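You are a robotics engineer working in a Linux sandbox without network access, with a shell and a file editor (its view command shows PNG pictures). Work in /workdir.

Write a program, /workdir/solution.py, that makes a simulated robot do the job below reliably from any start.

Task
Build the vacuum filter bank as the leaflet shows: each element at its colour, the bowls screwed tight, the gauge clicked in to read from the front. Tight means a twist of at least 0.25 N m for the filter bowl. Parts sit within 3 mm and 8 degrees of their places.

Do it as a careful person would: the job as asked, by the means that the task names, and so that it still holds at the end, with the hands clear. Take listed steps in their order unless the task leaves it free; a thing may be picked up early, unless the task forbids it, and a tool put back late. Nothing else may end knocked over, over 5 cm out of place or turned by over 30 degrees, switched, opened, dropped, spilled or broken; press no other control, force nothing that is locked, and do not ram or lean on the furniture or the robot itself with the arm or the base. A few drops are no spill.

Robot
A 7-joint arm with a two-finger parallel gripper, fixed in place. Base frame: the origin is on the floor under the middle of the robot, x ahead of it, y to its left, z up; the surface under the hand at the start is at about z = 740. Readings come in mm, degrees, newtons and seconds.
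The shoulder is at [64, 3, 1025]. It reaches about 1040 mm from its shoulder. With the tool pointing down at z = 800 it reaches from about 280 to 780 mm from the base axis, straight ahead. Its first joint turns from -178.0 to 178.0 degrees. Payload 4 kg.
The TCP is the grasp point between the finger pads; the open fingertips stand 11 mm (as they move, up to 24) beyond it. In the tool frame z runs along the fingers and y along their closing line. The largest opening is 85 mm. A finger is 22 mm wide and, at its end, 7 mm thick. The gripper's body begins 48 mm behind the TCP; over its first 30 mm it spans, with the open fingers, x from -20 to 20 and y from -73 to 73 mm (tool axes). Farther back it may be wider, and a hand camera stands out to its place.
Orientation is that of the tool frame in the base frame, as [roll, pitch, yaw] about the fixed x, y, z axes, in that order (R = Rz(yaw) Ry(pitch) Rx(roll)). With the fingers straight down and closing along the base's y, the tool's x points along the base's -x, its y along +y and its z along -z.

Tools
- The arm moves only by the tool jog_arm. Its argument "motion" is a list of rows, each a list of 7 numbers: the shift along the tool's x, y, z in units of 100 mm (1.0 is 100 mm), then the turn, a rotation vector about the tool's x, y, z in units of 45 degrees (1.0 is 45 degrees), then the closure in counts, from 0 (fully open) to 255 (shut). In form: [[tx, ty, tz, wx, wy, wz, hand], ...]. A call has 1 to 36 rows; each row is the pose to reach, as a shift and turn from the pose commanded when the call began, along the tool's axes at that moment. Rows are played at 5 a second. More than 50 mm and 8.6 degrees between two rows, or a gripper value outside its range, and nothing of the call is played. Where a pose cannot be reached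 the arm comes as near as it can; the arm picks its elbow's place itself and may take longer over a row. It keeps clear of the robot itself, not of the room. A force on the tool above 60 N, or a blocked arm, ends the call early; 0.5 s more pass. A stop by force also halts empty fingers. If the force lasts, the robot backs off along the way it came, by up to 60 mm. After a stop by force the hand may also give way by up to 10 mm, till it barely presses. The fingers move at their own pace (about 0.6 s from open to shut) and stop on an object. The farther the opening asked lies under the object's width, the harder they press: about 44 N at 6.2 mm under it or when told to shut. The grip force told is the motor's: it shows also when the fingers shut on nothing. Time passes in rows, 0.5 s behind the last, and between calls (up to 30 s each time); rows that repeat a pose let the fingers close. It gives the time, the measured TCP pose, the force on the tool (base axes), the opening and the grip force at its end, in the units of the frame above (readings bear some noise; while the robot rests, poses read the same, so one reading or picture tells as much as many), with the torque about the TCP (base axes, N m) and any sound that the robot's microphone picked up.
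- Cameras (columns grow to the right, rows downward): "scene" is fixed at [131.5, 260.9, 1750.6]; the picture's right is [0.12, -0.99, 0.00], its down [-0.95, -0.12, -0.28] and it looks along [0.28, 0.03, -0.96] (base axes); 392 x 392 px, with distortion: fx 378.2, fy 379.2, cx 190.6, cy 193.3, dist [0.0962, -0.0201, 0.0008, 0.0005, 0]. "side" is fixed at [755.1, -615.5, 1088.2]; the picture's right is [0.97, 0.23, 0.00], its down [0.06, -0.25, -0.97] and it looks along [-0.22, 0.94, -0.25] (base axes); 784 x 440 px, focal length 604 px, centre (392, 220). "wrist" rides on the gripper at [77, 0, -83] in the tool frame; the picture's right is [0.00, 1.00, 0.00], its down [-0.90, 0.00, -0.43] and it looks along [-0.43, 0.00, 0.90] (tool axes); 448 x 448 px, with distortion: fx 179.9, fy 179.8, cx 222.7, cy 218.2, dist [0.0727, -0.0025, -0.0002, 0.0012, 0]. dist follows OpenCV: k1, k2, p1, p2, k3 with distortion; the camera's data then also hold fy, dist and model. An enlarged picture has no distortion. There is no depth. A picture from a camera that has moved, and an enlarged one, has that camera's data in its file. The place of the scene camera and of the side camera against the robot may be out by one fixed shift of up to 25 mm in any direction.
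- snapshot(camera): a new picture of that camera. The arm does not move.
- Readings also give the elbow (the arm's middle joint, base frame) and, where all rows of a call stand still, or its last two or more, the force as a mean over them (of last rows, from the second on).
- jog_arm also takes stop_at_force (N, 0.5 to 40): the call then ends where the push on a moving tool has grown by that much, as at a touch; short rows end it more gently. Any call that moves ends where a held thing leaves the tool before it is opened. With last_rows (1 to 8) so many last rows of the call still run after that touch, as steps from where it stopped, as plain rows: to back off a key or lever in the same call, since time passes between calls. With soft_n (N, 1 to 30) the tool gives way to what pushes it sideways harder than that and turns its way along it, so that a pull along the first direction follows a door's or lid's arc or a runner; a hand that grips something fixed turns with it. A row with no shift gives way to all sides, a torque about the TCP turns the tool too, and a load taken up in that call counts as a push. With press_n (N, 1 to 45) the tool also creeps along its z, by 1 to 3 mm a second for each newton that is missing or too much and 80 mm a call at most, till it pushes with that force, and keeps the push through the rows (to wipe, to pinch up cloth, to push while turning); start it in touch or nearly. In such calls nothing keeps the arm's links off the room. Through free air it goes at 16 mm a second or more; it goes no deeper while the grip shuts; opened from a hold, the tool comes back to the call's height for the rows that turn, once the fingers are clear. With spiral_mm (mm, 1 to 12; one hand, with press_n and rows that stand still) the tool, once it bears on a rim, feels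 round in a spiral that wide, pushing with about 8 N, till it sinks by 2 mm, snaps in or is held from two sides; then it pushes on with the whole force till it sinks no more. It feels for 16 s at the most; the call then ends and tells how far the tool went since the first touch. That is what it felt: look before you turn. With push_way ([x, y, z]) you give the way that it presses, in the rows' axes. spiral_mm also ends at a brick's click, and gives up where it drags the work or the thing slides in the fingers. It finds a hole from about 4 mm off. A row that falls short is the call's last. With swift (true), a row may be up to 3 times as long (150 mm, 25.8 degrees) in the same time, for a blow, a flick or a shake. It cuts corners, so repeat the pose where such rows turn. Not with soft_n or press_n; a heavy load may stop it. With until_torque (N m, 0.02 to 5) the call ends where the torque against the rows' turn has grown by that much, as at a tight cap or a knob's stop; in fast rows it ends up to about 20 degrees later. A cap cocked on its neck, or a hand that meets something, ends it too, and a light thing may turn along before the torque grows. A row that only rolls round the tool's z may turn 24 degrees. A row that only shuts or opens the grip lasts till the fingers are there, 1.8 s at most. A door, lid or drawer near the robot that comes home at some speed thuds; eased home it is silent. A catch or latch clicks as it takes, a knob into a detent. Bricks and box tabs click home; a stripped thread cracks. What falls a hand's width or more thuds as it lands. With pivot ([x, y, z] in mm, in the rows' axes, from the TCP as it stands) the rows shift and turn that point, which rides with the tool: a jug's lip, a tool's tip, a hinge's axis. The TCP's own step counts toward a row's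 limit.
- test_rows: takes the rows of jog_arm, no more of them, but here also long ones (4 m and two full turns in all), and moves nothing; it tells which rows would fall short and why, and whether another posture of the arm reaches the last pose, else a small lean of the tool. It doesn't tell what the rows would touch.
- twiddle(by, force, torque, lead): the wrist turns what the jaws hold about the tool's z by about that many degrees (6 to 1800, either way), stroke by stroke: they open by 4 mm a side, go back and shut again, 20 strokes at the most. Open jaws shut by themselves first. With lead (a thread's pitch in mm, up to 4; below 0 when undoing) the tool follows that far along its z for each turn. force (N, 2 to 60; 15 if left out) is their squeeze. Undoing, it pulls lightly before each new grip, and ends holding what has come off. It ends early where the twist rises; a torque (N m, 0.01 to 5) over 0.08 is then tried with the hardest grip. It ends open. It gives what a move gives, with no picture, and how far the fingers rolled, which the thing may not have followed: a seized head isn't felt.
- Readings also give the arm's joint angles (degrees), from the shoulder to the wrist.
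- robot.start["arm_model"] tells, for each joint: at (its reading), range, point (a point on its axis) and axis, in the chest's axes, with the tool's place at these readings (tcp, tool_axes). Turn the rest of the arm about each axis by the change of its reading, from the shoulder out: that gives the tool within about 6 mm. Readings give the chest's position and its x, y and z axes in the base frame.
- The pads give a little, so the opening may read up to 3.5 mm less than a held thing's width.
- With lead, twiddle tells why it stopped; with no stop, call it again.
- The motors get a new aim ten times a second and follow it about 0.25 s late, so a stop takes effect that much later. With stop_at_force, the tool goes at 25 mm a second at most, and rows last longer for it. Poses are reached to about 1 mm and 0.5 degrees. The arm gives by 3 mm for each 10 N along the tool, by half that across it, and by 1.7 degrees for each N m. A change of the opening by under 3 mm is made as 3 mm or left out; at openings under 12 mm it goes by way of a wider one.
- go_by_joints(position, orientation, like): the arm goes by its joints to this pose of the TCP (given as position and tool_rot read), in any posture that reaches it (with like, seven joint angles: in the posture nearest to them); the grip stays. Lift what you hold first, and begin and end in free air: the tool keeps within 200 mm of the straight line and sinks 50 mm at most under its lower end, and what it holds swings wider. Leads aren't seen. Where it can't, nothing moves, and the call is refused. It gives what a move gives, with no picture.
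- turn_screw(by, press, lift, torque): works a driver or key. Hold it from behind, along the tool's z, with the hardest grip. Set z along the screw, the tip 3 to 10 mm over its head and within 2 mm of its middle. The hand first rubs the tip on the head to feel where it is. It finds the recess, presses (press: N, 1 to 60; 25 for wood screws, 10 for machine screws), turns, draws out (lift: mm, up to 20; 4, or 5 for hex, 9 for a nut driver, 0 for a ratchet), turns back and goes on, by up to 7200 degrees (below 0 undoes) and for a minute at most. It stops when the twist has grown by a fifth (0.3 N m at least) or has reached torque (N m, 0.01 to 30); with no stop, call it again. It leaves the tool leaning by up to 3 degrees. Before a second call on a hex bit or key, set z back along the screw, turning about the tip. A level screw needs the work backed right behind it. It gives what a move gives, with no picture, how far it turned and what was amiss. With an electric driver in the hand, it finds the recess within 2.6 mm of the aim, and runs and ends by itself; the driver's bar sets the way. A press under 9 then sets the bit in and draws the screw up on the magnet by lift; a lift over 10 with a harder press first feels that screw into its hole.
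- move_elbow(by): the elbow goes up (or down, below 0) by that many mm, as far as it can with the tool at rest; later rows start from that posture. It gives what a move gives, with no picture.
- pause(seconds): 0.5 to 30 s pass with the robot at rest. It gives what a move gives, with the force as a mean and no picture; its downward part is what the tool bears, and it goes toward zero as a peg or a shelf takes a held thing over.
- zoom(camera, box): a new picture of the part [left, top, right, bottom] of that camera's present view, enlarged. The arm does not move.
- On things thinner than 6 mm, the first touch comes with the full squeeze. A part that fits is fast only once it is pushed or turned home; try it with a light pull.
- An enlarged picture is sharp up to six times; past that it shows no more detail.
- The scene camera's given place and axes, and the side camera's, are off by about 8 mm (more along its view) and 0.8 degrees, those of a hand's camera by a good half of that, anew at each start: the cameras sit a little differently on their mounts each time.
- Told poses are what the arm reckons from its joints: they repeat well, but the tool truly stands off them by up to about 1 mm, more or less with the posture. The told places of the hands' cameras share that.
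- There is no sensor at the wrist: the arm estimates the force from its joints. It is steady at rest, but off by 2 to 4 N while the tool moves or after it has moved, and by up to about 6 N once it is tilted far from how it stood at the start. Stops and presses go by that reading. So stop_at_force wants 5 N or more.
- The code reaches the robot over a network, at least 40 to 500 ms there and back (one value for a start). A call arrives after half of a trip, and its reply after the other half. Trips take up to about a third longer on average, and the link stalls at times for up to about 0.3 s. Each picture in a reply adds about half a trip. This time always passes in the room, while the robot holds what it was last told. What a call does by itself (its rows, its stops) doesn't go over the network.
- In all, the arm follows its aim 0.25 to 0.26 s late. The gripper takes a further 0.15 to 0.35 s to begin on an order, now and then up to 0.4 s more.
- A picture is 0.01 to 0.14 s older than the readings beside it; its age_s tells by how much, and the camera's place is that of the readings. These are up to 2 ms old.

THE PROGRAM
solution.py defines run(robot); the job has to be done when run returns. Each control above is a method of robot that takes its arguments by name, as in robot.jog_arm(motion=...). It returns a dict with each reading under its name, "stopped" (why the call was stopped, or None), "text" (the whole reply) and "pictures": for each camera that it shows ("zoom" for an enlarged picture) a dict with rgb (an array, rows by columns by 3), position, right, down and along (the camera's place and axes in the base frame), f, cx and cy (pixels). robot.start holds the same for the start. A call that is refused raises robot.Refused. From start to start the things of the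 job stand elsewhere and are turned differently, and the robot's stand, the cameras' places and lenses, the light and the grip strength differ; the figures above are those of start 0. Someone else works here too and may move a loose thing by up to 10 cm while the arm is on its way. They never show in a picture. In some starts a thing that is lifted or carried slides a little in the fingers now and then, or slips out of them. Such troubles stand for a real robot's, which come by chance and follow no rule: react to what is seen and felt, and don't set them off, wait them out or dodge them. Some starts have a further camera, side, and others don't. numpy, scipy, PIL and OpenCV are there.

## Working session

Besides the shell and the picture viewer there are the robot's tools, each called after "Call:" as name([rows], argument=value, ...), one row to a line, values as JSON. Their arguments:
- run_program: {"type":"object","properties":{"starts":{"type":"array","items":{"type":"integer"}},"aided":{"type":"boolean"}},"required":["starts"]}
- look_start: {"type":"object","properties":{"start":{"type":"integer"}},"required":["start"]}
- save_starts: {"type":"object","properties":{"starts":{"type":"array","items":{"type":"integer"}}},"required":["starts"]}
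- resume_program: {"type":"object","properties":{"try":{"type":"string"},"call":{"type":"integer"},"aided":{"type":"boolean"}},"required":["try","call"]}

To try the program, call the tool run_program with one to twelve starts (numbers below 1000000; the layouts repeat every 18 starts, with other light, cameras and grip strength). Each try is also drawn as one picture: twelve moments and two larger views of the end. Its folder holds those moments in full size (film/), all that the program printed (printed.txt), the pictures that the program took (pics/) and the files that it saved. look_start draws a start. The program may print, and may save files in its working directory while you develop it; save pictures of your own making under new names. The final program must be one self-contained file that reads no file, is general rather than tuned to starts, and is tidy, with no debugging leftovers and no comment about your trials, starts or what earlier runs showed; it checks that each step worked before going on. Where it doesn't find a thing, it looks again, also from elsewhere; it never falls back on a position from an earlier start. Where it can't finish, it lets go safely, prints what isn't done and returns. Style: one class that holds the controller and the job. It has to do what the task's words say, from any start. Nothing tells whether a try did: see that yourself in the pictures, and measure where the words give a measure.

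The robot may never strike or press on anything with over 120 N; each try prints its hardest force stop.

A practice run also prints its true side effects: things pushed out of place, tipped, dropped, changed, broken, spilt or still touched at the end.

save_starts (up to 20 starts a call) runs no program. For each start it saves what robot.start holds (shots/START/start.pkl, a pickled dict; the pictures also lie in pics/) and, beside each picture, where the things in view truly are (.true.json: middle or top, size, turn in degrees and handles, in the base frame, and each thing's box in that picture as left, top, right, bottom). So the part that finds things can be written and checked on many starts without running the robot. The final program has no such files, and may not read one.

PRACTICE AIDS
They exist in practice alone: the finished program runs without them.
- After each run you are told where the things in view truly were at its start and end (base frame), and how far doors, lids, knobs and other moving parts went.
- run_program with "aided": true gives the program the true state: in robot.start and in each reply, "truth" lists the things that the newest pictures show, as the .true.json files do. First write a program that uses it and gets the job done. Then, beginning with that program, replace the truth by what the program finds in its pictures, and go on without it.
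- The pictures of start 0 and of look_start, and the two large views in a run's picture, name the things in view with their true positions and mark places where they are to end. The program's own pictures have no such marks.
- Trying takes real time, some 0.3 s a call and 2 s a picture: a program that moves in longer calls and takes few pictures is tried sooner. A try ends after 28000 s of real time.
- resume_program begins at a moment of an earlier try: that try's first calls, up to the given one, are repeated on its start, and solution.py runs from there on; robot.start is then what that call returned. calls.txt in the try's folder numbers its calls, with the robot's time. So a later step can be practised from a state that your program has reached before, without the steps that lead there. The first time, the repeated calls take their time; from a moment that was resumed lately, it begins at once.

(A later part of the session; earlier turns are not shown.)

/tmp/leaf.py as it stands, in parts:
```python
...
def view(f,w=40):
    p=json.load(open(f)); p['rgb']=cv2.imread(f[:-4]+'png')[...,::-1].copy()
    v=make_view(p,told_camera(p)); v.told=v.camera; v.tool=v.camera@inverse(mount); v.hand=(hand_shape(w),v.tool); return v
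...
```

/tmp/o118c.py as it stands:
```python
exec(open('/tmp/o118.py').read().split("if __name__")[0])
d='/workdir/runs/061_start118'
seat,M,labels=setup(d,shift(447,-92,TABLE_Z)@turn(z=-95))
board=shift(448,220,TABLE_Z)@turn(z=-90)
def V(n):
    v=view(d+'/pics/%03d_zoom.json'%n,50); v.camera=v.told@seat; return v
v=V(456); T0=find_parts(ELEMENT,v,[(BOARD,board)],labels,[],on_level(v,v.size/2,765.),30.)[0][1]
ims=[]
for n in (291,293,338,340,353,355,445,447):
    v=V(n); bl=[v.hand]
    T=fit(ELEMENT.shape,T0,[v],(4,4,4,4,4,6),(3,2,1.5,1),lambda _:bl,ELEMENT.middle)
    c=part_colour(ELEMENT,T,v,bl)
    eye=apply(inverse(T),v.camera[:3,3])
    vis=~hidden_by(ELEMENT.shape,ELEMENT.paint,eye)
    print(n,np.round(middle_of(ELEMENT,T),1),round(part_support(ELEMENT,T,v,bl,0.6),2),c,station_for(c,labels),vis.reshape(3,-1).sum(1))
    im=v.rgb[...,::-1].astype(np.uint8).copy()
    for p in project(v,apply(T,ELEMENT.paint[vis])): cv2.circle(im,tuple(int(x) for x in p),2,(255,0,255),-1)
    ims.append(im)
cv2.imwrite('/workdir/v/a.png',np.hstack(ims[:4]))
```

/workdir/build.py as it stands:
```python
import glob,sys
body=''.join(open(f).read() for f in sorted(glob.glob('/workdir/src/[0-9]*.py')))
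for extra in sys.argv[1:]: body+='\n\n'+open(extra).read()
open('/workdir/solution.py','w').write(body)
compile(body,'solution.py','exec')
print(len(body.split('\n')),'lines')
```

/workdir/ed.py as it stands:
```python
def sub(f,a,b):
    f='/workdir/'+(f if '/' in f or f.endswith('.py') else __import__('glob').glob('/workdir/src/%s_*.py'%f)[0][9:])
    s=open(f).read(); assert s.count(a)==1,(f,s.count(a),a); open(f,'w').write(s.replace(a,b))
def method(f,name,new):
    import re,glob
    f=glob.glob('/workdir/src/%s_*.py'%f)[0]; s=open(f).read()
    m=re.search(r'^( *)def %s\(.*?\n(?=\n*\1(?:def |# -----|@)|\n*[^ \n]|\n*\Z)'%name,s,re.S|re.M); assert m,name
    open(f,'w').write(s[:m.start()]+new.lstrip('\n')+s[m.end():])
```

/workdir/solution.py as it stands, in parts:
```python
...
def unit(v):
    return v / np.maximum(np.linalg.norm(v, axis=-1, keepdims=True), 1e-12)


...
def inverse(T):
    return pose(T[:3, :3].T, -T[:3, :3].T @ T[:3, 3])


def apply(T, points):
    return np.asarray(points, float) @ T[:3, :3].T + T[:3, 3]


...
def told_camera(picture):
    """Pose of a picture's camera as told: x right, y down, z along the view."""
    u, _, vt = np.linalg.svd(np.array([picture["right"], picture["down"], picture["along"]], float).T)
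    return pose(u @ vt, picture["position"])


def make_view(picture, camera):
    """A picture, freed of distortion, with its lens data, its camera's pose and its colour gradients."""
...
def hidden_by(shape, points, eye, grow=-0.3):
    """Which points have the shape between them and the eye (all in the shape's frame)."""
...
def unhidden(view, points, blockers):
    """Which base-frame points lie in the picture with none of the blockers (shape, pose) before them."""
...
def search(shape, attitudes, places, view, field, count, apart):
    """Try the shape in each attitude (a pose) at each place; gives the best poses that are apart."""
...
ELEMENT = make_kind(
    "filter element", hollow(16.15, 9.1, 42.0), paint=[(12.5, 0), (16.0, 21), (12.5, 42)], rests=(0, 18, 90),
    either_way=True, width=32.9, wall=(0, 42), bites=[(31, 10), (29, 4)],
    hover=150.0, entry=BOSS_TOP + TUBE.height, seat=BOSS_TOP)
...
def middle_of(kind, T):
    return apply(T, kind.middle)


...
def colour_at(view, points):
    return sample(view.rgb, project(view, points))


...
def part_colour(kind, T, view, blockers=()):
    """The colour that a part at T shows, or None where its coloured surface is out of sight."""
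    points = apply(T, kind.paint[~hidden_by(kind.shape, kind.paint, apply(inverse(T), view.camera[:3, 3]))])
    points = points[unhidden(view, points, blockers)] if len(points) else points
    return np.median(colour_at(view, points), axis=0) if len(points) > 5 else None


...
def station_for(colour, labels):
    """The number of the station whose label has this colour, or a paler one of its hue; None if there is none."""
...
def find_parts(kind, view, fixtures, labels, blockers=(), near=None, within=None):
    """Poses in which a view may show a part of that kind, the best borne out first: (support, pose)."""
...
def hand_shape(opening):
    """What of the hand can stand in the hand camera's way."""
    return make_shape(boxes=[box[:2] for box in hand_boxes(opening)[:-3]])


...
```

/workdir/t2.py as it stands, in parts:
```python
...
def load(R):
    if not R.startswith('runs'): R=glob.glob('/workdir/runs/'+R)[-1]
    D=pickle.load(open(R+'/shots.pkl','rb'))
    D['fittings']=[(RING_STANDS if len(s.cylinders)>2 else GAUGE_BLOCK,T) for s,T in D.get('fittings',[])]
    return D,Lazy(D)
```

View /workdir/v/a.png

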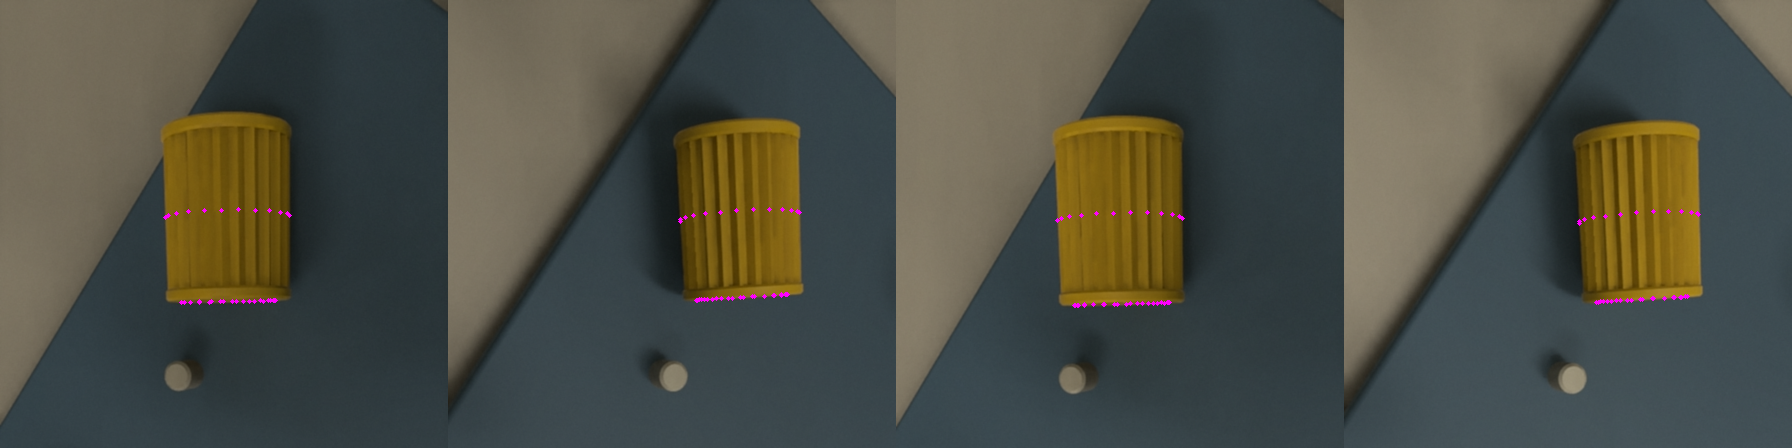

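```bash
cd /workdir && python3 - <<'E'
exec(open('/workdir/ed.py').read())
sub('50','''    points = apply(T, kind.paint[~hidden_by(kind.shape, kind.paint, apply(inverse(T), view.camera[:3, 3]))])
''','''    eye, paint = apply(inverse(T), view.camera[:3, 3]), kind.paint
    if kind is ELEMENT and abs(unit(eye - kind.middle)[2]) < 0.5:  # an end seen edge on blurs into the ground
        paint = paint[np.isclose(paint[:, 2], kind.middle[2])]
    points = apply(T, paint[~hidden_by(kind.shape, paint, eye)])
''')
E
python3 build.py; awk 'length>120' solution.py; python3 /tmp/o118c.py; grep -n "part_colour" src/*.py; cat devlog.py | head -50; grep -h "element" runs/060_start114/printed.txt | head
```

```text
2199 lines
291 [500.2 316.4 765.8] 0.81 [98.19531  78.87891  11.755371] 1 [24 12  0]
293 [500.1 317.2 764.2] 0.85 [117.26172  92.09375  18.90625] 1 [24 13  0]
338 [500.2 316.3 765. ] 0.84 [110.42041   87.66406   14.966309] 1 [24 12  0]
340 [500.3 317.2 764.1] 0.86 [136.4375  105.63965  22.     ] 1 [24 13  0]
353 [500.1 316.7 765. ] 0.83 [105.532715  83.484375  14.441406] 1 [24 12  0]
355 [500.  317.1 764. ] 0.85 [132.8291  107.18262  23.90625] 1 [24 13  0]
445 [500.2 316.4 765.4] 0.82 [109.09766   86.961914  15.311523] 1 [24 12  0]
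447 [500.2 317.  764.1] 0.84 [123.625     97.09375   20.175781] 1 [24 13  0]
src/50_find.py:113:def part_colour(kind, T, view, blockers=()):
src/50_find.py:188:            if right_colour(kind, part_colour(kind, T, view, blockers), labels):
src/75_scene.py:177:        colours = [part_colour(kind, T, view, blockers(view)) for view in views]
import pickle, time, traceback
def P(T): return '%s %s'%(np.round(T[:3,3],1).tolist(), np.round(twist_of(T)[1],1).tolist())
class Budget(BaseException): pass
LOG=None
BUDGET=2300
UNTIL=None
F=FilterBankBuilder
class Dev(F):
    troubles=0; qlimit=55
    def __init__(self,robot):
        self.shots=[]; self.tag="start"; self.cks=[]; super().__init__(Counting(robot))
    def say(self,*a):
        global LOG
        LOG=LOG or open('log.txt','w'); print('[%4.0f c%d #%d]'%(self.reply['time'],self.robot.n,len(self.shots)-1),*a,file=LOG,flush=True)
    def view_of(self,pic):
        v=self.last=super().view_of(pic); v.n=len(self.shots); q=dict(pic); q['rgb']=cv2.imencode('.png',np.asarray(pic['rgb'],np.uint8))[1]
        self.shots.append(dict(pic=q,told=self.tool@inverse(self.jaws),mount=self.mount,seat=self.camera_seat,width=self.width,tag=self.tag,manifold=self.manifold,boards=list(self.boards),parts=[(p.kind.name,p.pose,p.placed) for p in self.parts],held=self.held and (self.held.kind.name,self.held.in_hand))); return v
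    def note(self,reply):
        r=super().note(reply)
        if 'out of reach' in reply['text']: self.say('   q',np.round(reply['joint angles']).astype(int).tolist())
        extra=[l for l in reply['text'].split('\n') if l.split(':')[0] not in ('hardest press of base, trunk or arm so far','stops so far','time','position','tool_rot','force','ft_torque','gripper_width','gripper_force','joint angles','elbow','chest position','chest axes','mean force',"joints allow a turn about the tool's z of",'truth')]
        if (r or extra) and reply['time']>0: self.say('   !',reply['position'],'F',reply['force'],'w',reply['gripper_width'],(' | '.join(extra) or r).replace('the force on the tool changed by as much as was asked','TOUCH').replace("; the commanded pose now lies on the row's line, as far along as the tool got",'')[:260])
        if reply['time']>BUDGET: raise Budget()
        return r
    def move(self,*way,**k):
        try: super().move(*way,**k)
        finally:
            q=np.array(self.reply['joint angles']); s=stance(self.arm,self.tool)
            if abs(wrap(q[0]-s[0]))>self.qlimit: self.say('   q',q.round().astype(int).tolist(),s.round().astype(int).tolist())
    def unfold(self):
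        self.say('unfold'); super().unfold()
    def calibrate_camera(self):
        self.tag='cal'; super().calibrate_camera(); self.say('seat',P(self.camera_seat),'manifold',P(self.manifold))
    def locate_leaflet(self):
        self.tag='leaf'; super().locate_leaflet(); self.say('leaflet',[(T[:2,3].round(),round(heading(T[:3,0]))) for _,T in self.leaflet])
    def survey(self,**k):
        self.tag='survey'; self.say('survey begins',k,self.astray); super().survey(**k); self.say('survey: boards',[(s is RING_STANDS,T[:2,3].round()) for s,T in self.fittings],'lacking',[self.lacking(k) for k in KINDS])
    def examine(self,kind,middle):
        self.tag='examine'; p=super().examine(kind,middle); self.tag='survey'
        self.say('examine',kind.name,middle.round(),'->',p and (middle_of(kind,p.pose).round(1).tolist(),'tilt',round(angle_between(p.pose[:3,2],UP),1),round(float(p.support),2),p.station,p.placed,p.dial_read and round(heading(p.pose[:3,0]),1)))
        return p
    def dump(self):
        pickle.dump(dict(shots=self.shots,seat=self.camera_seat,manifold=self.manifold,told_mount=self.mount@inverse(self.camera_seat),labels=self.labels,boards=self.boards,leaflet=self.leaflet,fittings=self.fittings),open('shots.pkl','wb'))
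    def make_way(self,part):
        self.say('make_way',part.kind.name); super().make_way(part)
    def forget(self,part):
        self.say('forget',part.kind.name); super().forget(part)
    def verify(self,part):
        r=super().verify(part); self.say('verify',part.kind.name,r); return r
    def plan_grip(self,part):
```

```bash
cd /workdir && cat > /tmp/lie.py <<'E'
import os
os.environ['OMP_NUM_THREADS']='1'
import re,glob,pickle,numpy as np,cv2
exec(open('/workdir/solution.py').read())
def old_colour(kind,T,view,blockers=()):
    points=apply(T,kind.paint[~hidden_by(kind.shape,kind.paint,apply(inverse(T),view.camera[:3,3]))])
    points=points[unhidden(view,points,blockers)] if len(points) else points
    return np.median(colour_at(view,points),axis=0) if len(points)>5 else None
cases=[]
for lg in sorted(glob.glob('/workdir/runs/0[3-6]*/log.txt')):
    for l in open(lg):
        m=re.search(r"#(\d+)\] examine filter element .*-> \(\[([^\]]*)\], 'tilt', (?:np.float64\()?([\d.]+)\)?, ([\d.]+), (\d)",l)
        if m and 45<float(m[3])<135: cases.append((os.path.dirname(lg),int(m[1]),np.array(eval('['+m[2]+']')),int(m[5])))
print(len(cases),collections.Counter(c[3] for c in cases))
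for d,n,mid,st in [c for c in cases if c[3]!=1][-14:]+[c for c in cases if c[3]==1][-8:]:
    try: D=pickle.load(open(d+'/shots.pkl','rb'))
    except Exception as e: print(d,'no shots'); continue
    out=[]
    for k in (n-1,n):
        s=D['shots'][k]; p=dict(s['pic']); p['rgb']=cv2.imdecode(p['rgb'],1)
        v=make_view(p,told_camera(p)@s['seat']); v.hand=(hand_shape(s['width']),v.camera@inverse(s['mount']))
        f=find_parts(ELEMENT,v,D['boards'],D['labels'],[],mid,30.)
        if not f: out.append(None); continue
        sup,T=f[0]; a,b=old_colour(ELEMENT,T,v,[v.hand]),part_colour(ELEMENT,T,v,[v.hand])
        out.append((round(sup,2),round(float(np.linalg.norm(middle_of(ELEMENT,T)[:2]-mid[:2]))),station_for(a,D['labels']),station_for(b,D['labels']),b.round().tolist()))
    print(os.path.basename(d),'station',st,D['labels'][st].round().tolist(),out)
E
time python3 /tmp/lie.py
```

```text
6 Counter({0: 4, 1: 1, 2: 1})
041_start22 station 0 [194.0, 198.0, 184.0] [(0.72, 1, 0, 0, [151.0, 151.0, 131.0]), (0.67, 1, 0, 0, [198.0, 199.0, 181.0])]
041_start22 station 2 [73.0, 144.0, 93.0] [(0.72, 0, 2, 2, [34.0, 88.0, 47.0]), (0.7, 1, 2, 2, [49.0, 124.0, 67.0])]
042_start18 station 0 [153.0, 169.0, 168.0] [(0.69, 1, 0, 0, [134.0, 147.0, 138.0]), (0.5, 2, 0, 0, [151.0, 166.0, 163.0])]
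042_start22 station 0 [194.0, 197.0, 183.0] [(0.72, 0, 0, 0, [168.0, 170.0, 150.0]), (0.53, 2, 0, 0, [195.0, 198.0, 183.0])]
042_start36 station 0 [150.0, 147.0, 138.0] [(0.53, 7, 0, 0, [119.0, 113.0, 101.0]), (0.51, 3, 0, 0, [157.0, 150.0, 136.0])]
040_start9 station 1 [124.0, 113.0, 54.0] [(0.72, 1, 1, 1, [133.0, 109.0, 30.0]), (0.67, 1, 1, 1, [137.0, 113.0, 30.0])]
real	0m8.728s
user	0m8.001s
sys	0m0.461s
```

```bash
cd /workdir && python3 build.py && diff /tmp/sol_final_061.py solution.py; cp solution.py /tmp/sol_final_062.py
```

```text
2199 lines
435c435,436
< LEAFLET_LEAN = turn(x=62.0)
---
> LEAFLET_LEAN, LEAFLET_COLUMN = turn(x=62.0), 101
> LEAFLET_PRINT = np.array(list(itertools.product(range(-190, 191, 4), range(20, 253, 4), [0.0])))
439c440
<     + [((x, 8, 0), (x, 264, 0)) for x in (-101, 0, 101)])
---
>     + [((x, 8, 0), (x, 264, 0)) for x in (-LEAFLET_COLUMN, 0, LEAFLET_COLUMN)])
567a569,584
> def find_leaflet(view, yaws, least):
>     """The leaflet's pose in a wide view, with at least that support, or None.
> 
>     Its ruled lines fit as well a column to either side; the true pose takes in the most print and the least bare table.
>     """
>     found = find_level(LEAFLET, view, level_places(view, 5), yaws, LEAFLET_LEAN)
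>     if not found or found[0][0] < least:
>         return None
>     ink = (np.sqrt((view.gx ** 2 + view.gy ** 2).sum(2)) > 3 * view.faint).astype(np.float32)
>     poses = [found[0][1] @ shift(x=k * LEAFLET_COLUMN) for k in (0, -1, 1, -2, 2)]
>     sheets = [apply(T, LEAFLET_PRINT) for T in poses]
>     seen = np.array([unhidden(view, points, [view.hand]) for points in sheets])
>     printed, area = (sample(ink, project(view, sheets)) * seen).sum(1), seen.sum(1)
>     return poses[np.argmax(printed - 0.65 * area * (printed / (area + 300.0)).max())]
> 
> 
615c632,635
<     points = apply(T, kind.paint[~hidden_by(kind.shape, kind.paint, apply(inverse(T), view.camera[:3, 3]))])
---
>     eye, paint = apply(inverse(T), view.camera[:3, 3]), kind.paint
>     if kind is ELEMENT and abs(unit(eye - kind.middle)[2]) < 0.5:  # an end seen edge on blurs into the ground
>         paint = paint[np.isclose(paint[:, 2], kind.middle[2])]
>     points = apply(T, paint[~hidden_by(kind.shape, paint, eye)])
1327c1347
<         site, found = self.site(), [(0.4, None)]
---
>         site = self.site()
1330,1334c1350,1352
<             yaws = heading(site[:3, 0]) + np.arange(-45, 46, 3)
<             found += find_level(LEAFLET, view, level_places(view, 5), yaws, LEAFLET_LEAN)
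<             support, T = max(found, key=lambda result: result[0])
<             self.leaflet = [] if T is None else [(LEAFLET, T)]
<             if support > 0.55:
---
>             T = find_leaflet(view, heading(site[:3, 0]) + np.arange(-45, 46, 3), 0.35)
>             if T is not None:
>                 self.leaflet = [(LEAFLET, T)]
```

Call:
run_program(starts=[120,127,128,129])

```text
start 120: the program ran to its end; ended at 1329 s after 482 calls; force stops 0; side effects: none; picture: runs/062_start120/film.png
truly, at the start (base frame, mm): filter manifold middle [421.0, 290.0, 770.0], turned -38.0 degrees; seal ring middle [90.0, 521.0, 760.0], turned 135.0 degrees; core tube middle [413.0, 706.0, 765.0], turned 149.0 degrees; white filter element middle [281.0, 516.0, 769.0], turned 69.0 degrees; seal ring middle [150.0, 461.0, 760.0], turned 135.0 degrees; core tube middle [224.0, 486.0, 773.0], turned 131.0 degrees; yellow filter element middle [158.0, 640.0, 769.0], turned 160.0 degrees; seal ring middle [210.0, 401.0, 760.0], turned 135.0 degrees; core tube middle [425.0, 496.0, 765.0], turned -120.0 degrees; green filter element middle [253.0, 564.0, 769.0], turned 135.0 degrees; filter bowl middle [614.0, 168.0, 782.0], turned 135.0 degrees; filter bowl middle [674.0, 108.0, 782.0], turned 135.0 degrees; filter bowl middle [734.0, 48.0, 782.0], turned 135.0 degrees; vacuum gauge middle [600.0, 34.0, 768.0], turned -45.0 degrees; parts board middle [197.0, 508.0, 750.0], turned -45.0 degrees; leaflet middle [632.0, 562.0, 873.0], turned -43.0 degrees
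truly, at the end (base frame, mm): filter manifold middle [420.0, 288.0, 770.0], turned -37.0 degrees; seal ring middle [339.0, 349.0, 772.0], turned 51.0 degrees; core tube middle [462.0, 257.0, 810.0], turned 6.0 degrees; white filter element middle [339.0, 349.0, 806.0], turned -20.0 degrees; seal ring middle [401.0, 303.0, 772.0], turned -77.0 degrees; core tube middle [339.0, 349.0, 810.0], turned 11.0 degrees; yellow filter element middle [401.0, 303.0, 806.0], turned -9.0 degrees; seal ring middle [461.0, 256.0, 772.0], turned -93.0 degrees; core tube middle [401.0, 303.0, 810.0], turned 119.0 degrees; green filter element middle [462.0, 256.0, 806.0], turned -126.0 degrees; filter bowl middle [401.0, 303.0, 809.0], turned 12.0 degrees; filter bowl middle [339.0, 350.0, 809.0], turned 60.0 degrees; filter bowl middle [462.0, 256.0, 809.0], turned -64.0 degrees; vacuum gauge middle [512.0, 218.0, 791.0], turned -37.0 degrees; parts board middle [635.0, 69.0, 751.0], turned -45.0 degrees
trouble: the jaws did not shut on the filter element
the filter bank is built

start 127: the program ran to its end; ended at 1159 s after 441 calls; force stops 0; side effects: none; picture: runs/062_start127/film.png
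truly, at the start (base frame, mm): filter manifold middle [467.0, -186.0, 770.0], turned -101.0 degrees; seal ring middle [382.0, 205.0, 760.0], turned 90.0 degrees; core tube middle [418.0, 330.0, 765.0], turned 107.0 degrees; white filter element middle [511.0, 16.0, 769.0], turned -10.0 degrees; seal ring middle [382.0, 120.0, 760.0], turned 90.0 degrees; core tube middle [448.0, 141.0, 773.0], turned -97.0 degrees; yellow filter element middle [529.0, 235.0, 769.0], turned -140.0 degrees; seal ring middle [382.0, 35.0, 760.0], turned 90.0 degrees; core tube middle [353.0, -163.0, 765.0], turned 110.0 degrees; green filter element middle [515.0, 96.0, 769.0], turned 97.0 degrees; filter bowl middle [478.0, -411.0, 782.0], turned 99.0 degrees; filter bowl middle [492.0, -495.0, 782.0], turned 99.0 degrees; filter bowl middle [505.0, -579.0, 782.0], turned 99.0 degrees; vacuum gauge middle [413.0, -490.0, 765.0], turned -61.0 degrees; parts board middle [448.0, 120.0, 750.0], turned -90.0 degrees; leaflet middle [782.0, -152.0, 873.0], turned -81.0 degrees
truly, at the end (base frame, mm): filter manifold middle [465.0, -185.0, 770.0], turned -100.0 degrees; seal ring middle [483.0, -86.0, 772.0], turned -26.0 degrees; core tube middle [456.0, -237.0, 810.0], turned 166.0 degrees; white filter element middle [484.0, -85.0, 806.0], turned -126.0 degrees; seal ring middle [470.0, -162.0, 772.0], turned -113.0 degrees; core tube middle [484.0, -86.0, 810.0], turned 124.0 degrees; yellow filter element middle [469.0, -162.0, 806.0], turned 45.0 degrees; seal ring middle [457.0, -237.0, 772.0], turned -165.0 degrees; core tube middle [469.0, -161.0, 810.0], turned -5.0 degrees; green filter element middle [456.0, -237.0, 806.0], turned -169.0 degrees; filter bowl middle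 [456.0, -237.0, 809.0], turned -127.0 degrees; filter bowl middle [483.0, -86.0, 809.0], turned 23.0 degrees; filter bowl middle [470.0, -162.0, 809.0], turned -56.0 degrees; vacuum gauge middle [445.0, -299.0, 791.0], turned -101.0 degrees; parts board middle [448.0, 120.0, 750.0], turned -90.0 degrees; leaflet middle [782.0, -152.0, 873.0], turned -81.0 degrees
the filter bank is built

start 128: the program ran to its end; ended at 1141 s after 444 calls; force stops 0; side effects: none; picture: runs/062_start128/film.png
truly, at the start (base frame, mm): filter manifold middle [373.0, 312.0, 770.0], turned -51.0 degrees; seal ring middle [54.0, 556.0, 760.0], turned 135.0 degrees; core tube middle [37.0, 503.0, 773.0], turned 36.0 degrees; white filter element middle [257.0, 548.0, 769.0], turned 78.0 degrees; seal ring middle [115.0, 496.0, 760.0], turned 135.0 degrees; core tube middle [146.0, 561.0, 773.0], turned -121.0 degrees; yellow filter element middle [134.0, 678.0, 769.0], turned 144.0 degrees; seal ring middle [175.0, 436.0, 760.0], turned 135.0 degrees; core tube middle [248.0, 298.0, 765.0], turned 51.0 degrees; green filter element middle [218.0, 600.0, 769.0], turned 135.0 degrees; filter bowl middle [590.0, 211.0, 782.0], turned 132.0 degrees; filter bowl middle [641.0, 140.0, 773.0], turned -85.0 degrees; filter bowl middle [703.0, 84.0, 782.0], turned 132.0 degrees; vacuum gauge middle [582.0, 103.0, 762.0], turned -4.0 degrees; parts board middle [605.0, 111.0, 751.0], turned -48.0 degrees; leaflet middle [652.0, 525.0, 873.0], turned -60.0 degrees
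truly, at the end (base frame, mm): filter manifold middle [372.0, 311.0, 770.0], turned -51.0 degrees; seal ring middle [309.0, 390.0, 772.0], turned -98.0 degrees; core tube middle [357.0, 330.0, 810.0], turned -140.0 degrees; white filter element middle [309.0, 389.0, 806.0], turned -54.0 degrees; seal ring middle [357.0, 330.0, 772.0], turned -66.0 degrees; core tube middle [309.0, 390.0, 810.0], turned 98.0 degrees; yellow filter element middle [357.0, 329.0, 806.0], turned -12.0 degrees; seal ring middle [406.0, 270.0, 772.0], turned -136.0 degrees; core tube middle [406.0, 270.0, 810.0], turned 163.0 degrees; green filter element middle [406.0, 270.0, 806.0], turned -131.0 degrees; filter bowl middle [357.0, 330.0, 809.0], turned 13.0 degrees; filter bowl middle [406.0, 270.0, 809.0], turned 64.0 degrees; filter bowl middle [309.0, 390.0, 809.0], turned 55.0 degrees; vacuum gauge middle [445.0, 221.0, 791.0], turned -49.0 degrees; parts board middle [605.0, 111.0, 751.0], turned -48.0 degrees
the filter bank is built

start 129: the program ran to its end; ended at 1384 s after 511 calls; force stops 0; side effects: none; picture: runs/062_start129/film.png
truly, at the start (base frame, mm): filter manifold middle [514.0, 305.0, 770.0], turned -47.0 degrees; seal ring middle [196.0, 556.0, 760.0], turned 135.0 degrees; core tube middle [98.0, 601.0, 765.0], turned 133.0 degrees; white filter element middle [419.0, 540.0, 769.0], turned 135.0 degrees; seal ring middle [256.0, 496.0, 760.0], turned 135.0 degrees; core tube middle [349.0, 515.0, 773.0], turned -108.0 degrees; yellow filter element middle [302.0, 637.0, 769.0], turned -5.0 degrees; seal ring middle [316.0, 436.0, 760.0], turned 135.0 degrees; core tube middle [499.0, 538.0, 765.0], turned -57.0 degrees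; green filter element middle [359.0, 600.0, 769.0], turned 135.0 degrees; filter bowl middle [715.0, 198.0, 773.0], turned -22.0 degrees; filter bowl middle [759.0, 132.0, 782.0], turned 137.0 degrees; filter bowl middle [821.0, 74.0, 782.0], turned 137.0 degrees; vacuum gauge middle [700.0, 85.0, 765.0], turned -31.0 degrees; parts board middle [722.0, 92.0, 751.0], turned -43.0 degrees
truly, at the end (base frame, mm): filter manifold middle [513.0, 304.0, 770.0], turned -47.0 degrees; seal ring middle [444.0, 377.0, 772.0], turned 45.0 degrees; core tube middle [549.0, 265.0, 810.0], turned -153.0 degrees; white filter element middle [444.0, 378.0, 806.0], turned 24.0 degrees; seal ring middle [497.0, 321.0, 772.0], turned -32.0 degrees; core tube middle [444.0, 379.0, 810.0], turned 116.0 degrees; yellow filter element middle [496.0, 322.0, 806.0], turned -170.0 degrees; seal ring middle [549.0, 266.0, 772.0], turned -108.0 degrees; core tube middle [496.0, 322.0, 810.0], turned 151.0 degrees; green filter element middle [549.0, 266.0, 806.0], turned -125.0 degrees; filter bowl middle [549.0, 266.0, 809.0], turned -10.0 degrees; filter bowl middle [496.0, 322.0, 809.0], turned 30.0 degrees; filter bowl middle [444.0, 378.0, 809.0], turned 29.0 degrees; vacuum gauge middle [592.0, 220.0, 791.0], turned -47.0 degrees; parts board middle [722.0, 92.0, 751.0], turned -43.0 degrees
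trouble: the filter bowl is not where it was
the filter bank is built
```

Call:
run_program(starts=[130,131,132])

```text
start 130: the program ran to its end; ended at 1820 s after 595 calls; force stops 0; side effects: none; picture: runs/063_start130/film.png
truly, at the start (base frame, mm): filter manifold middle [423.0, 355.0, 770.0], turned -41.0 degrees; seal ring middle [90.0, 592.0, 760.0], turned 135.0 degrees; core tube middle [258.0, 727.0, 747.0], turned 135.0 degrees; white filter element middle [346.0, 546.0, 769.0], turned -121.0 degrees; seal ring middle [150.0, 532.0, 760.0], turned 135.0 degrees; core tube middle [201.0, 622.0, 773.0], turned -126.0 degrees; yellow filter element middle [150.0, 737.0, 765.0], turned 112.0 degrees; seal ring middle [210.0, 472.0, 760.0], turned 135.0 degrees; core tube middle [391.0, 607.0, 765.0], turned -41.0 degrees; green filter element middle [274.0, 610.0, 769.0], turned -38.0 degrees; filter bowl middle [606.0, 234.0, 773.0], turned -124.0 degrees; filter bowl middle [678.0, 174.0, 782.0], turned 145.0 degrees; filter bowl middle [747.0, 125.0, 782.0], turned 145.0 degrees; vacuum gauge middle [622.0, 123.0, 765.0], turned -79.0 degrees; parts board middle [646.0, 130.0, 751.0], turned -35.0 degrees; leaflet middle [684.0, 554.0, 873.0], turned -35.0 degrees
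truly, at the end (base frame, mm): 
trouble: the seal ring is not home
trouble: the filter element has left the hand
trouble: the filter bowl is not where it was
trouble: no room to put the vacuum gauge in
trouble in backing off: the vacuum gauge has left the hand
the filter bank is built

start 131: the program ran to its end; ended at 1422 s after 495 calls; force stops 0; side effects: none; picture: runs/063_start131/film.png
truly, at the start (base frame, mm): filter manifold middle [415.0, 341.0, 770.0], turned -50.0 degrees; seal ring middle [90.0, 592.0, 760.0], turned 135.0 degrees; core tube middle [6.0, 534.0, 765.0], turned -105.0 degrees; white filter element middle [302.0, 576.0, 769.0], turned 56.0 degrees; seal ring middle [150.0, 532.0, 760.0], turned 135.0 degrees; core tube middle [214.0, 590.0, 773.0], turned 102.0 degrees; yellow filter element middle [223.0, 816.0, 761.0], turned -172.0 degrees; seal ring middle [210.0, 472.0, 760.0], turned 135.0 degrees; core tube middle [187.0, 381.0, 765.0], turned 45.0 degrees; green filter element middle [253.0, 635.0, 769.0], turned 135.0 degrees; filter bowl middle [643.0, 239.0, 773.0], turned 154.0 degrees; filter bowl middle [689.0, 166.0, 782.0], turned 137.0 degrees; filter bowl middle [752.0, 109.0, 782.0], turned 137.0 degrees; vacuum gauge middle [587.0, 123.0, 768.0], turned 50.0 degrees; parts board middle [652.0, 126.0, 751.0], turned -43.0 degrees; parts board middle [197.0, 578.0, 750.0], turned -45.0 degrees
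truly, at the end (base frame, mm): filter manifold middle [415.0, 341.0, 770.0], turned -50.0 degrees; seal ring middle [349.0, 418.0, 772.0], turned 85.0 degrees; core tube middle [399.0, 359.0, 810.0], turned 74.0 degrees; white filter element middle [349.0, 419.0, 806.0], turned -75.0 degrees; seal ring middle [400.0, 359.0, 772.0], turned -108.0 degrees; core tube middle [349.0, 419.0, 810.0], turned -39.0 degrees; yellow filter element middle [399.0, 358.0, 806.0], turned 88.0 degrees; seal ring middle [449.0, 300.0, 772.0], turned -105.0 degrees; core tube middle [449.0, 301.0, 810.0], turned 137.0 degrees; green filter element middle [448.0, 301.0, 806.0], turned -125.0 degrees; filter bowl middle [449.0, 300.0, 809.0], turned -166.0 degrees; filter bowl middle [399.0, 359.0, 809.0], turned 44.0 degrees; filter bowl middle [350.0, 418.0, 809.0], turned 49.0 degrees; vacuum gauge middle [490.0, 252.0, 791.0], turned -48.0 degrees; parts board middle [652.0, 126.0, 751.0], turned -43.0 degrees
trouble: the filter bowl is not where it was
the filter bank is built

start 132: the program ran to its end; ended at 1184 s after 457 calls; force stops 0; side effects: none; picture: runs/063_start132/film.png
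truly, at the start (base frame, mm): filter manifold middle [488.0, 280.0, 770.0], turned -56.0 degrees; seal ring middle [161.0, 521.0, 760.0], turned 135.0 degrees; core tube middle [90.0, 566.0, 765.0], turned 23.0 degrees; white filter element middle [393.0, 489.0, 769.0], turned -154.0 degrees; seal ring middle [221.0, 461.0, 760.0], turned 135.0 degrees; core tube middle [296.0, 515.0, 773.0], turned -49.0 degrees; yellow filter element middle [291.0, 725.0, 761.0], turned 41.0 degrees; seal ring middle [281.0, 401.0, 760.0], turned 135.0 degrees; core tube middle [524.0, 404.0, 765.0], turned 52.0 degrees; green filter element middle [324.0, 564.0, 769.0], turned 135.0 degrees; filter bowl middle [672.0, 153.0, 782.0], turned 139.0 degrees; filter bowl middle [736.0, 97.0, 782.0], turned 139.0 degrees; filter bowl middle [800.0, 41.0, 782.0], turned 139.0 degrees; vacuum gauge middle [669.0, 48.0, 765.0], turned -143.0 degrees; parts board middle [267.0, 508.0, 750.0], turned -45.0 degrees
truly, at the end (base frame, mm): filter manifold middle [488.0, 280.0, 770.0], turned -56.0 degrees; seal ring middle [432.0, 364.0, 772.0], turned 77.0 degrees; core tube middle [518.0, 237.0, 810.0], turned 84.0 degrees; white filter element middle [432.0, 364.0, 806.0], turned 88.0 degrees; seal ring middle [475.0, 300.0, 772.0], turned -99.0 degrees; core tube middle [432.0, 364.0, 810.0], turned 174.0 degrees; yellow filter element middle [476.0, 300.0, 806.0], turned -54.0 degrees; seal ring middle [518.0, 237.0, 772.0], turned 140.0 degrees; core tube middle [475.0, 300.0, 810.0], turned -93.0 degrees; green filter element middle [518.0, 237.0, 806.0], turned -106.0 degrees; filter bowl middle [432.0, 364.0, 809.0], turned 44.0 degrees; filter bowl middle [475.0, 300.0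, 809.0], turned 29.0 degrees; filter bowl middle [518.0, 236.0, 809.0], turned -119.0 degrees; vacuum gauge middle [553.0, 184.0, 791.0], turned -58.0 degrees; parts board middle [700.0, 56.0, 751.0], turned -41.0 degrees; parts board middle [268.0, 508.0, 750.0], turned -45.0 degrees
trouble: the jaws did not shut on the filter element
the filter bank is built
```

```bash
cd /workdir; cmp solution.py runs/063_start130/solution.py && cmp solution.py /tmp/sol_final_062.py && echo same; python3 - <<'E'
import cv2,glob,os,numpy as np
fs=sorted(glob.glob('/workdir/runs/063_start130/pics/*_zoom.png'),key=lambda f:int(os.path.basename(f).split('_')[0]))[-6:]
ims=[cv2.resize(cv2.imread(f),(448,448)) for f in fs]
cv2.imwrite('/workdir/v/a.png',np.vstack([np.hstack(ims[:3]),np.hstack(ims[3:])]))
E
grep -n "def secure" -A45 src/85_fit.py | head -90
```

```text
same
226:    def secure_ring(self, ring):
227-        """Press a ring down onto the shoulder of its boss, if need be crosswise too."""
228-        for roll in (0.0, -90.0):
229-            self.press(ring, RING_PRESS_OPENING, 10.0, roll * np.sign(self.reply["joint angles"][6]))
230-            if self.inspect(ring):
231-                return True
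232-        return self.verify(ring)
233-
234:    def secure_gauge(self, gauge):
235-        """Push the gauge on till it has clicked."""
236-        for force in (34.0, 40.0):
237-            if "snap" not in self.heard:
238-                self.press(gauge, GAUGE_PRESS_OPENING, force)
239-        return "snap" in self.heard and (self.inspect(gauge) or self.verify(gauge))
240-
241-    def regrip(self, bowl, spin):
242-        """Open, roll the hand back to a spin and take the bowl anew."""
243-        height = bowl_grip_height(bowl.turned)
244-        bearing, wrist = stance(self.arm, bowl.pose)[0], self.reply["joint angles"][6]
245-        now = wrist + wrap(stance(self.arm, self.tool)[5] - wrist)
246-        way = [shift(*apply(bowl.pose, height * UP)) @ turn(z=bearing + angle) @ POINT_DOWN
247-               for angle in np.linspace(now, spin, 2 + int(abs(spin - now) / 22.0))]
248-        self.set_jaws(BOWL.width + JAW_PLAY)
249-        if self.play(way + way[-1:], swift=True):
250-            raise RuntimeError("the hand cannot roll back round the bowl")
251-        self.set_jaws(BOWL.width - SQUEEZE)
252-
253-    def twist(self, bowl, by, step):
254-        """Turn the gripped bowl clockwise, pressing it down so that the manifold stays put.
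255-
256-        Well past the end of the thread a lower twist counts, as a weak grip slips early.
257-        Gives how far it turned and whether the twist stopped it.
258-        """
259-        start = self.tool
260-        way = [start @ turn(z=angle) for angle in np.linspace(0, by, 1 + math.ceil(by / step))[1:]]
261-        torque = BOWL_TORQUE if bowl.turned < THREAD_TURN + STROKE else LEAST_BOWL_TORQUE
262-        stop = self.play(way, press_n=BOWL_PRESS, until_torque=torque)
263-        if stop and "torque" not in stop:
264-            raise RuntimeError(f"the hand cannot turn the bowl ({stop})")
265-        return (heading(start[:3, 0]) - heading(self.tool[:3, 0]) + 30.0) % 360.0 - 30.0, bool(stop)
266-
267-    def screw_down(self, bowl):
268-        """Screw a bowl on, slowly toward the end; tells whether it has come to withstand the twist twice."""
269-        left, held_firm = 0.0, False
270-        while bowl.turned < THREAD_TURN + 3 * STROKE:
271-            if left < 30.0:
272-                self.regrip(bowl, STROKE / 2)
273-                left = STROKE
274-            elif held_firm:
275-                self.set_jaws(BOWL.width + 4.0)
276-                self.set_jaws(BOWL.width - SQUEEZE)
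277-            easy = THREAD_TURN - 100.0 - bowl.turned
278-            by, step = (min(left, easy), 8.0) if easy > 20.0 and not held_firm else (min(left, 100.0), 3.0)
279-            angle, stopped = self.twist(bowl, by, step)
--
285:    def secure_bowl(self, bowl):
286-        """Screw a bowl tight; one that jams early is taken off again."""
287-        if self.around is None:
288-            self.around = BOWL.width + JAW_PLAY
289-            self.set_jaws(self.around)
290-            if self.feel(shift(*apply(bowl.pose, bowl_grip_height(bowl.turned) * UP) - self.tool[:3, 3]) @ self.tool):
291-                raise RuntimeError("the hand does not go round the filter bowl")
292-        tight = self.screw_down(bowl)
293-        if tight and bowl.turned < THREAD_TURN - 360.0:
294-            self.note(self.robot.twiddle(by=-(bowl.turned + 360.0), force=40.0, lead=-THREAD_PITCH))
295-            if self.width < BOWL.width + 2.0:
296-                bowl.placed, bowl.station, self.held, self.around = False, None, bowl, None
297-                raise RuntimeError("the filter bowl has jammed on its thread")
298-            tight = False
299-        self.set_jaws(BOWL.width + JAW_PLAY)
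300-        self.move(shift(z=55.0) @ self.tool, step=12.0)
301-        self.around = None
302-        return tight
303-
304:    def secure(self, part):
305-        """With the hand at a placed part: make it fast, if it needs that; tells whether it is home."""
306-        if part.kind is RING:
307-            return self.secure_ring(part)
308-        if part.kind is BOWL:
309-            return self.secure_bowl(part)
310-        if part.kind is GAUGE:
311-            return self.secure_gauge(part)
312-        return self.inspect(part) or self.verify(part)
```

View /workdir/v/a.png

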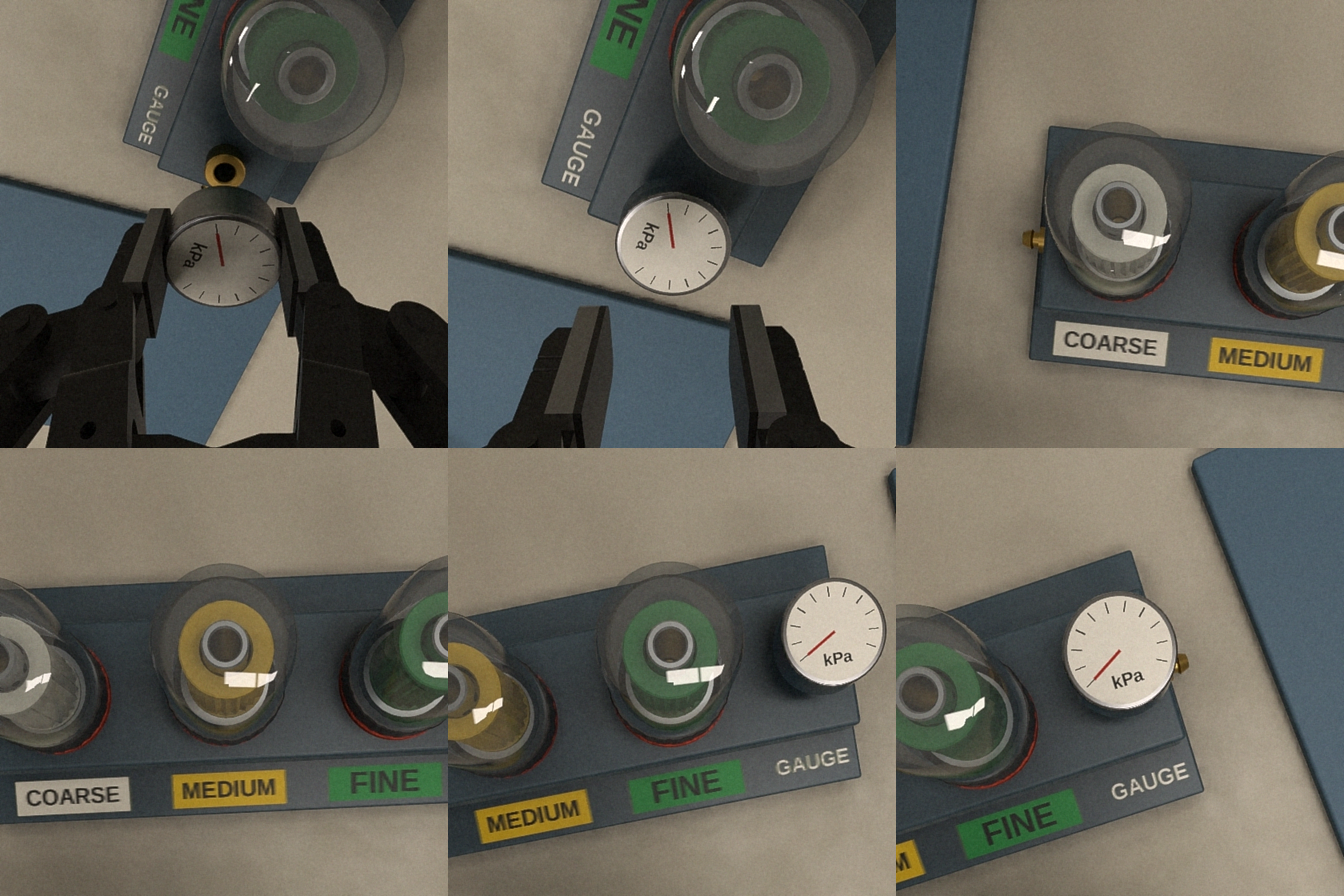

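View /workdir/runs/063_start130/film.png

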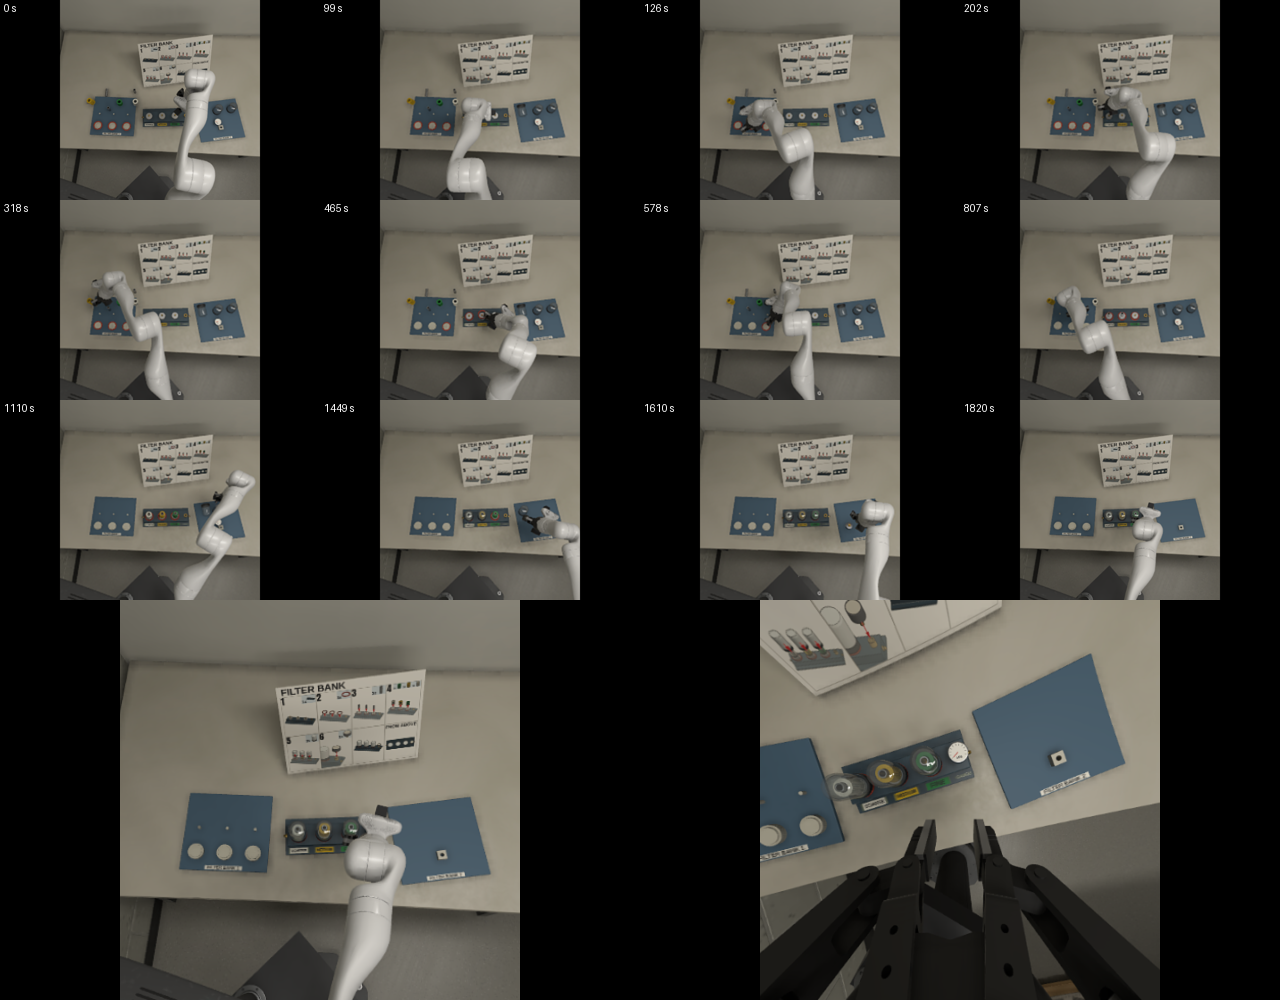

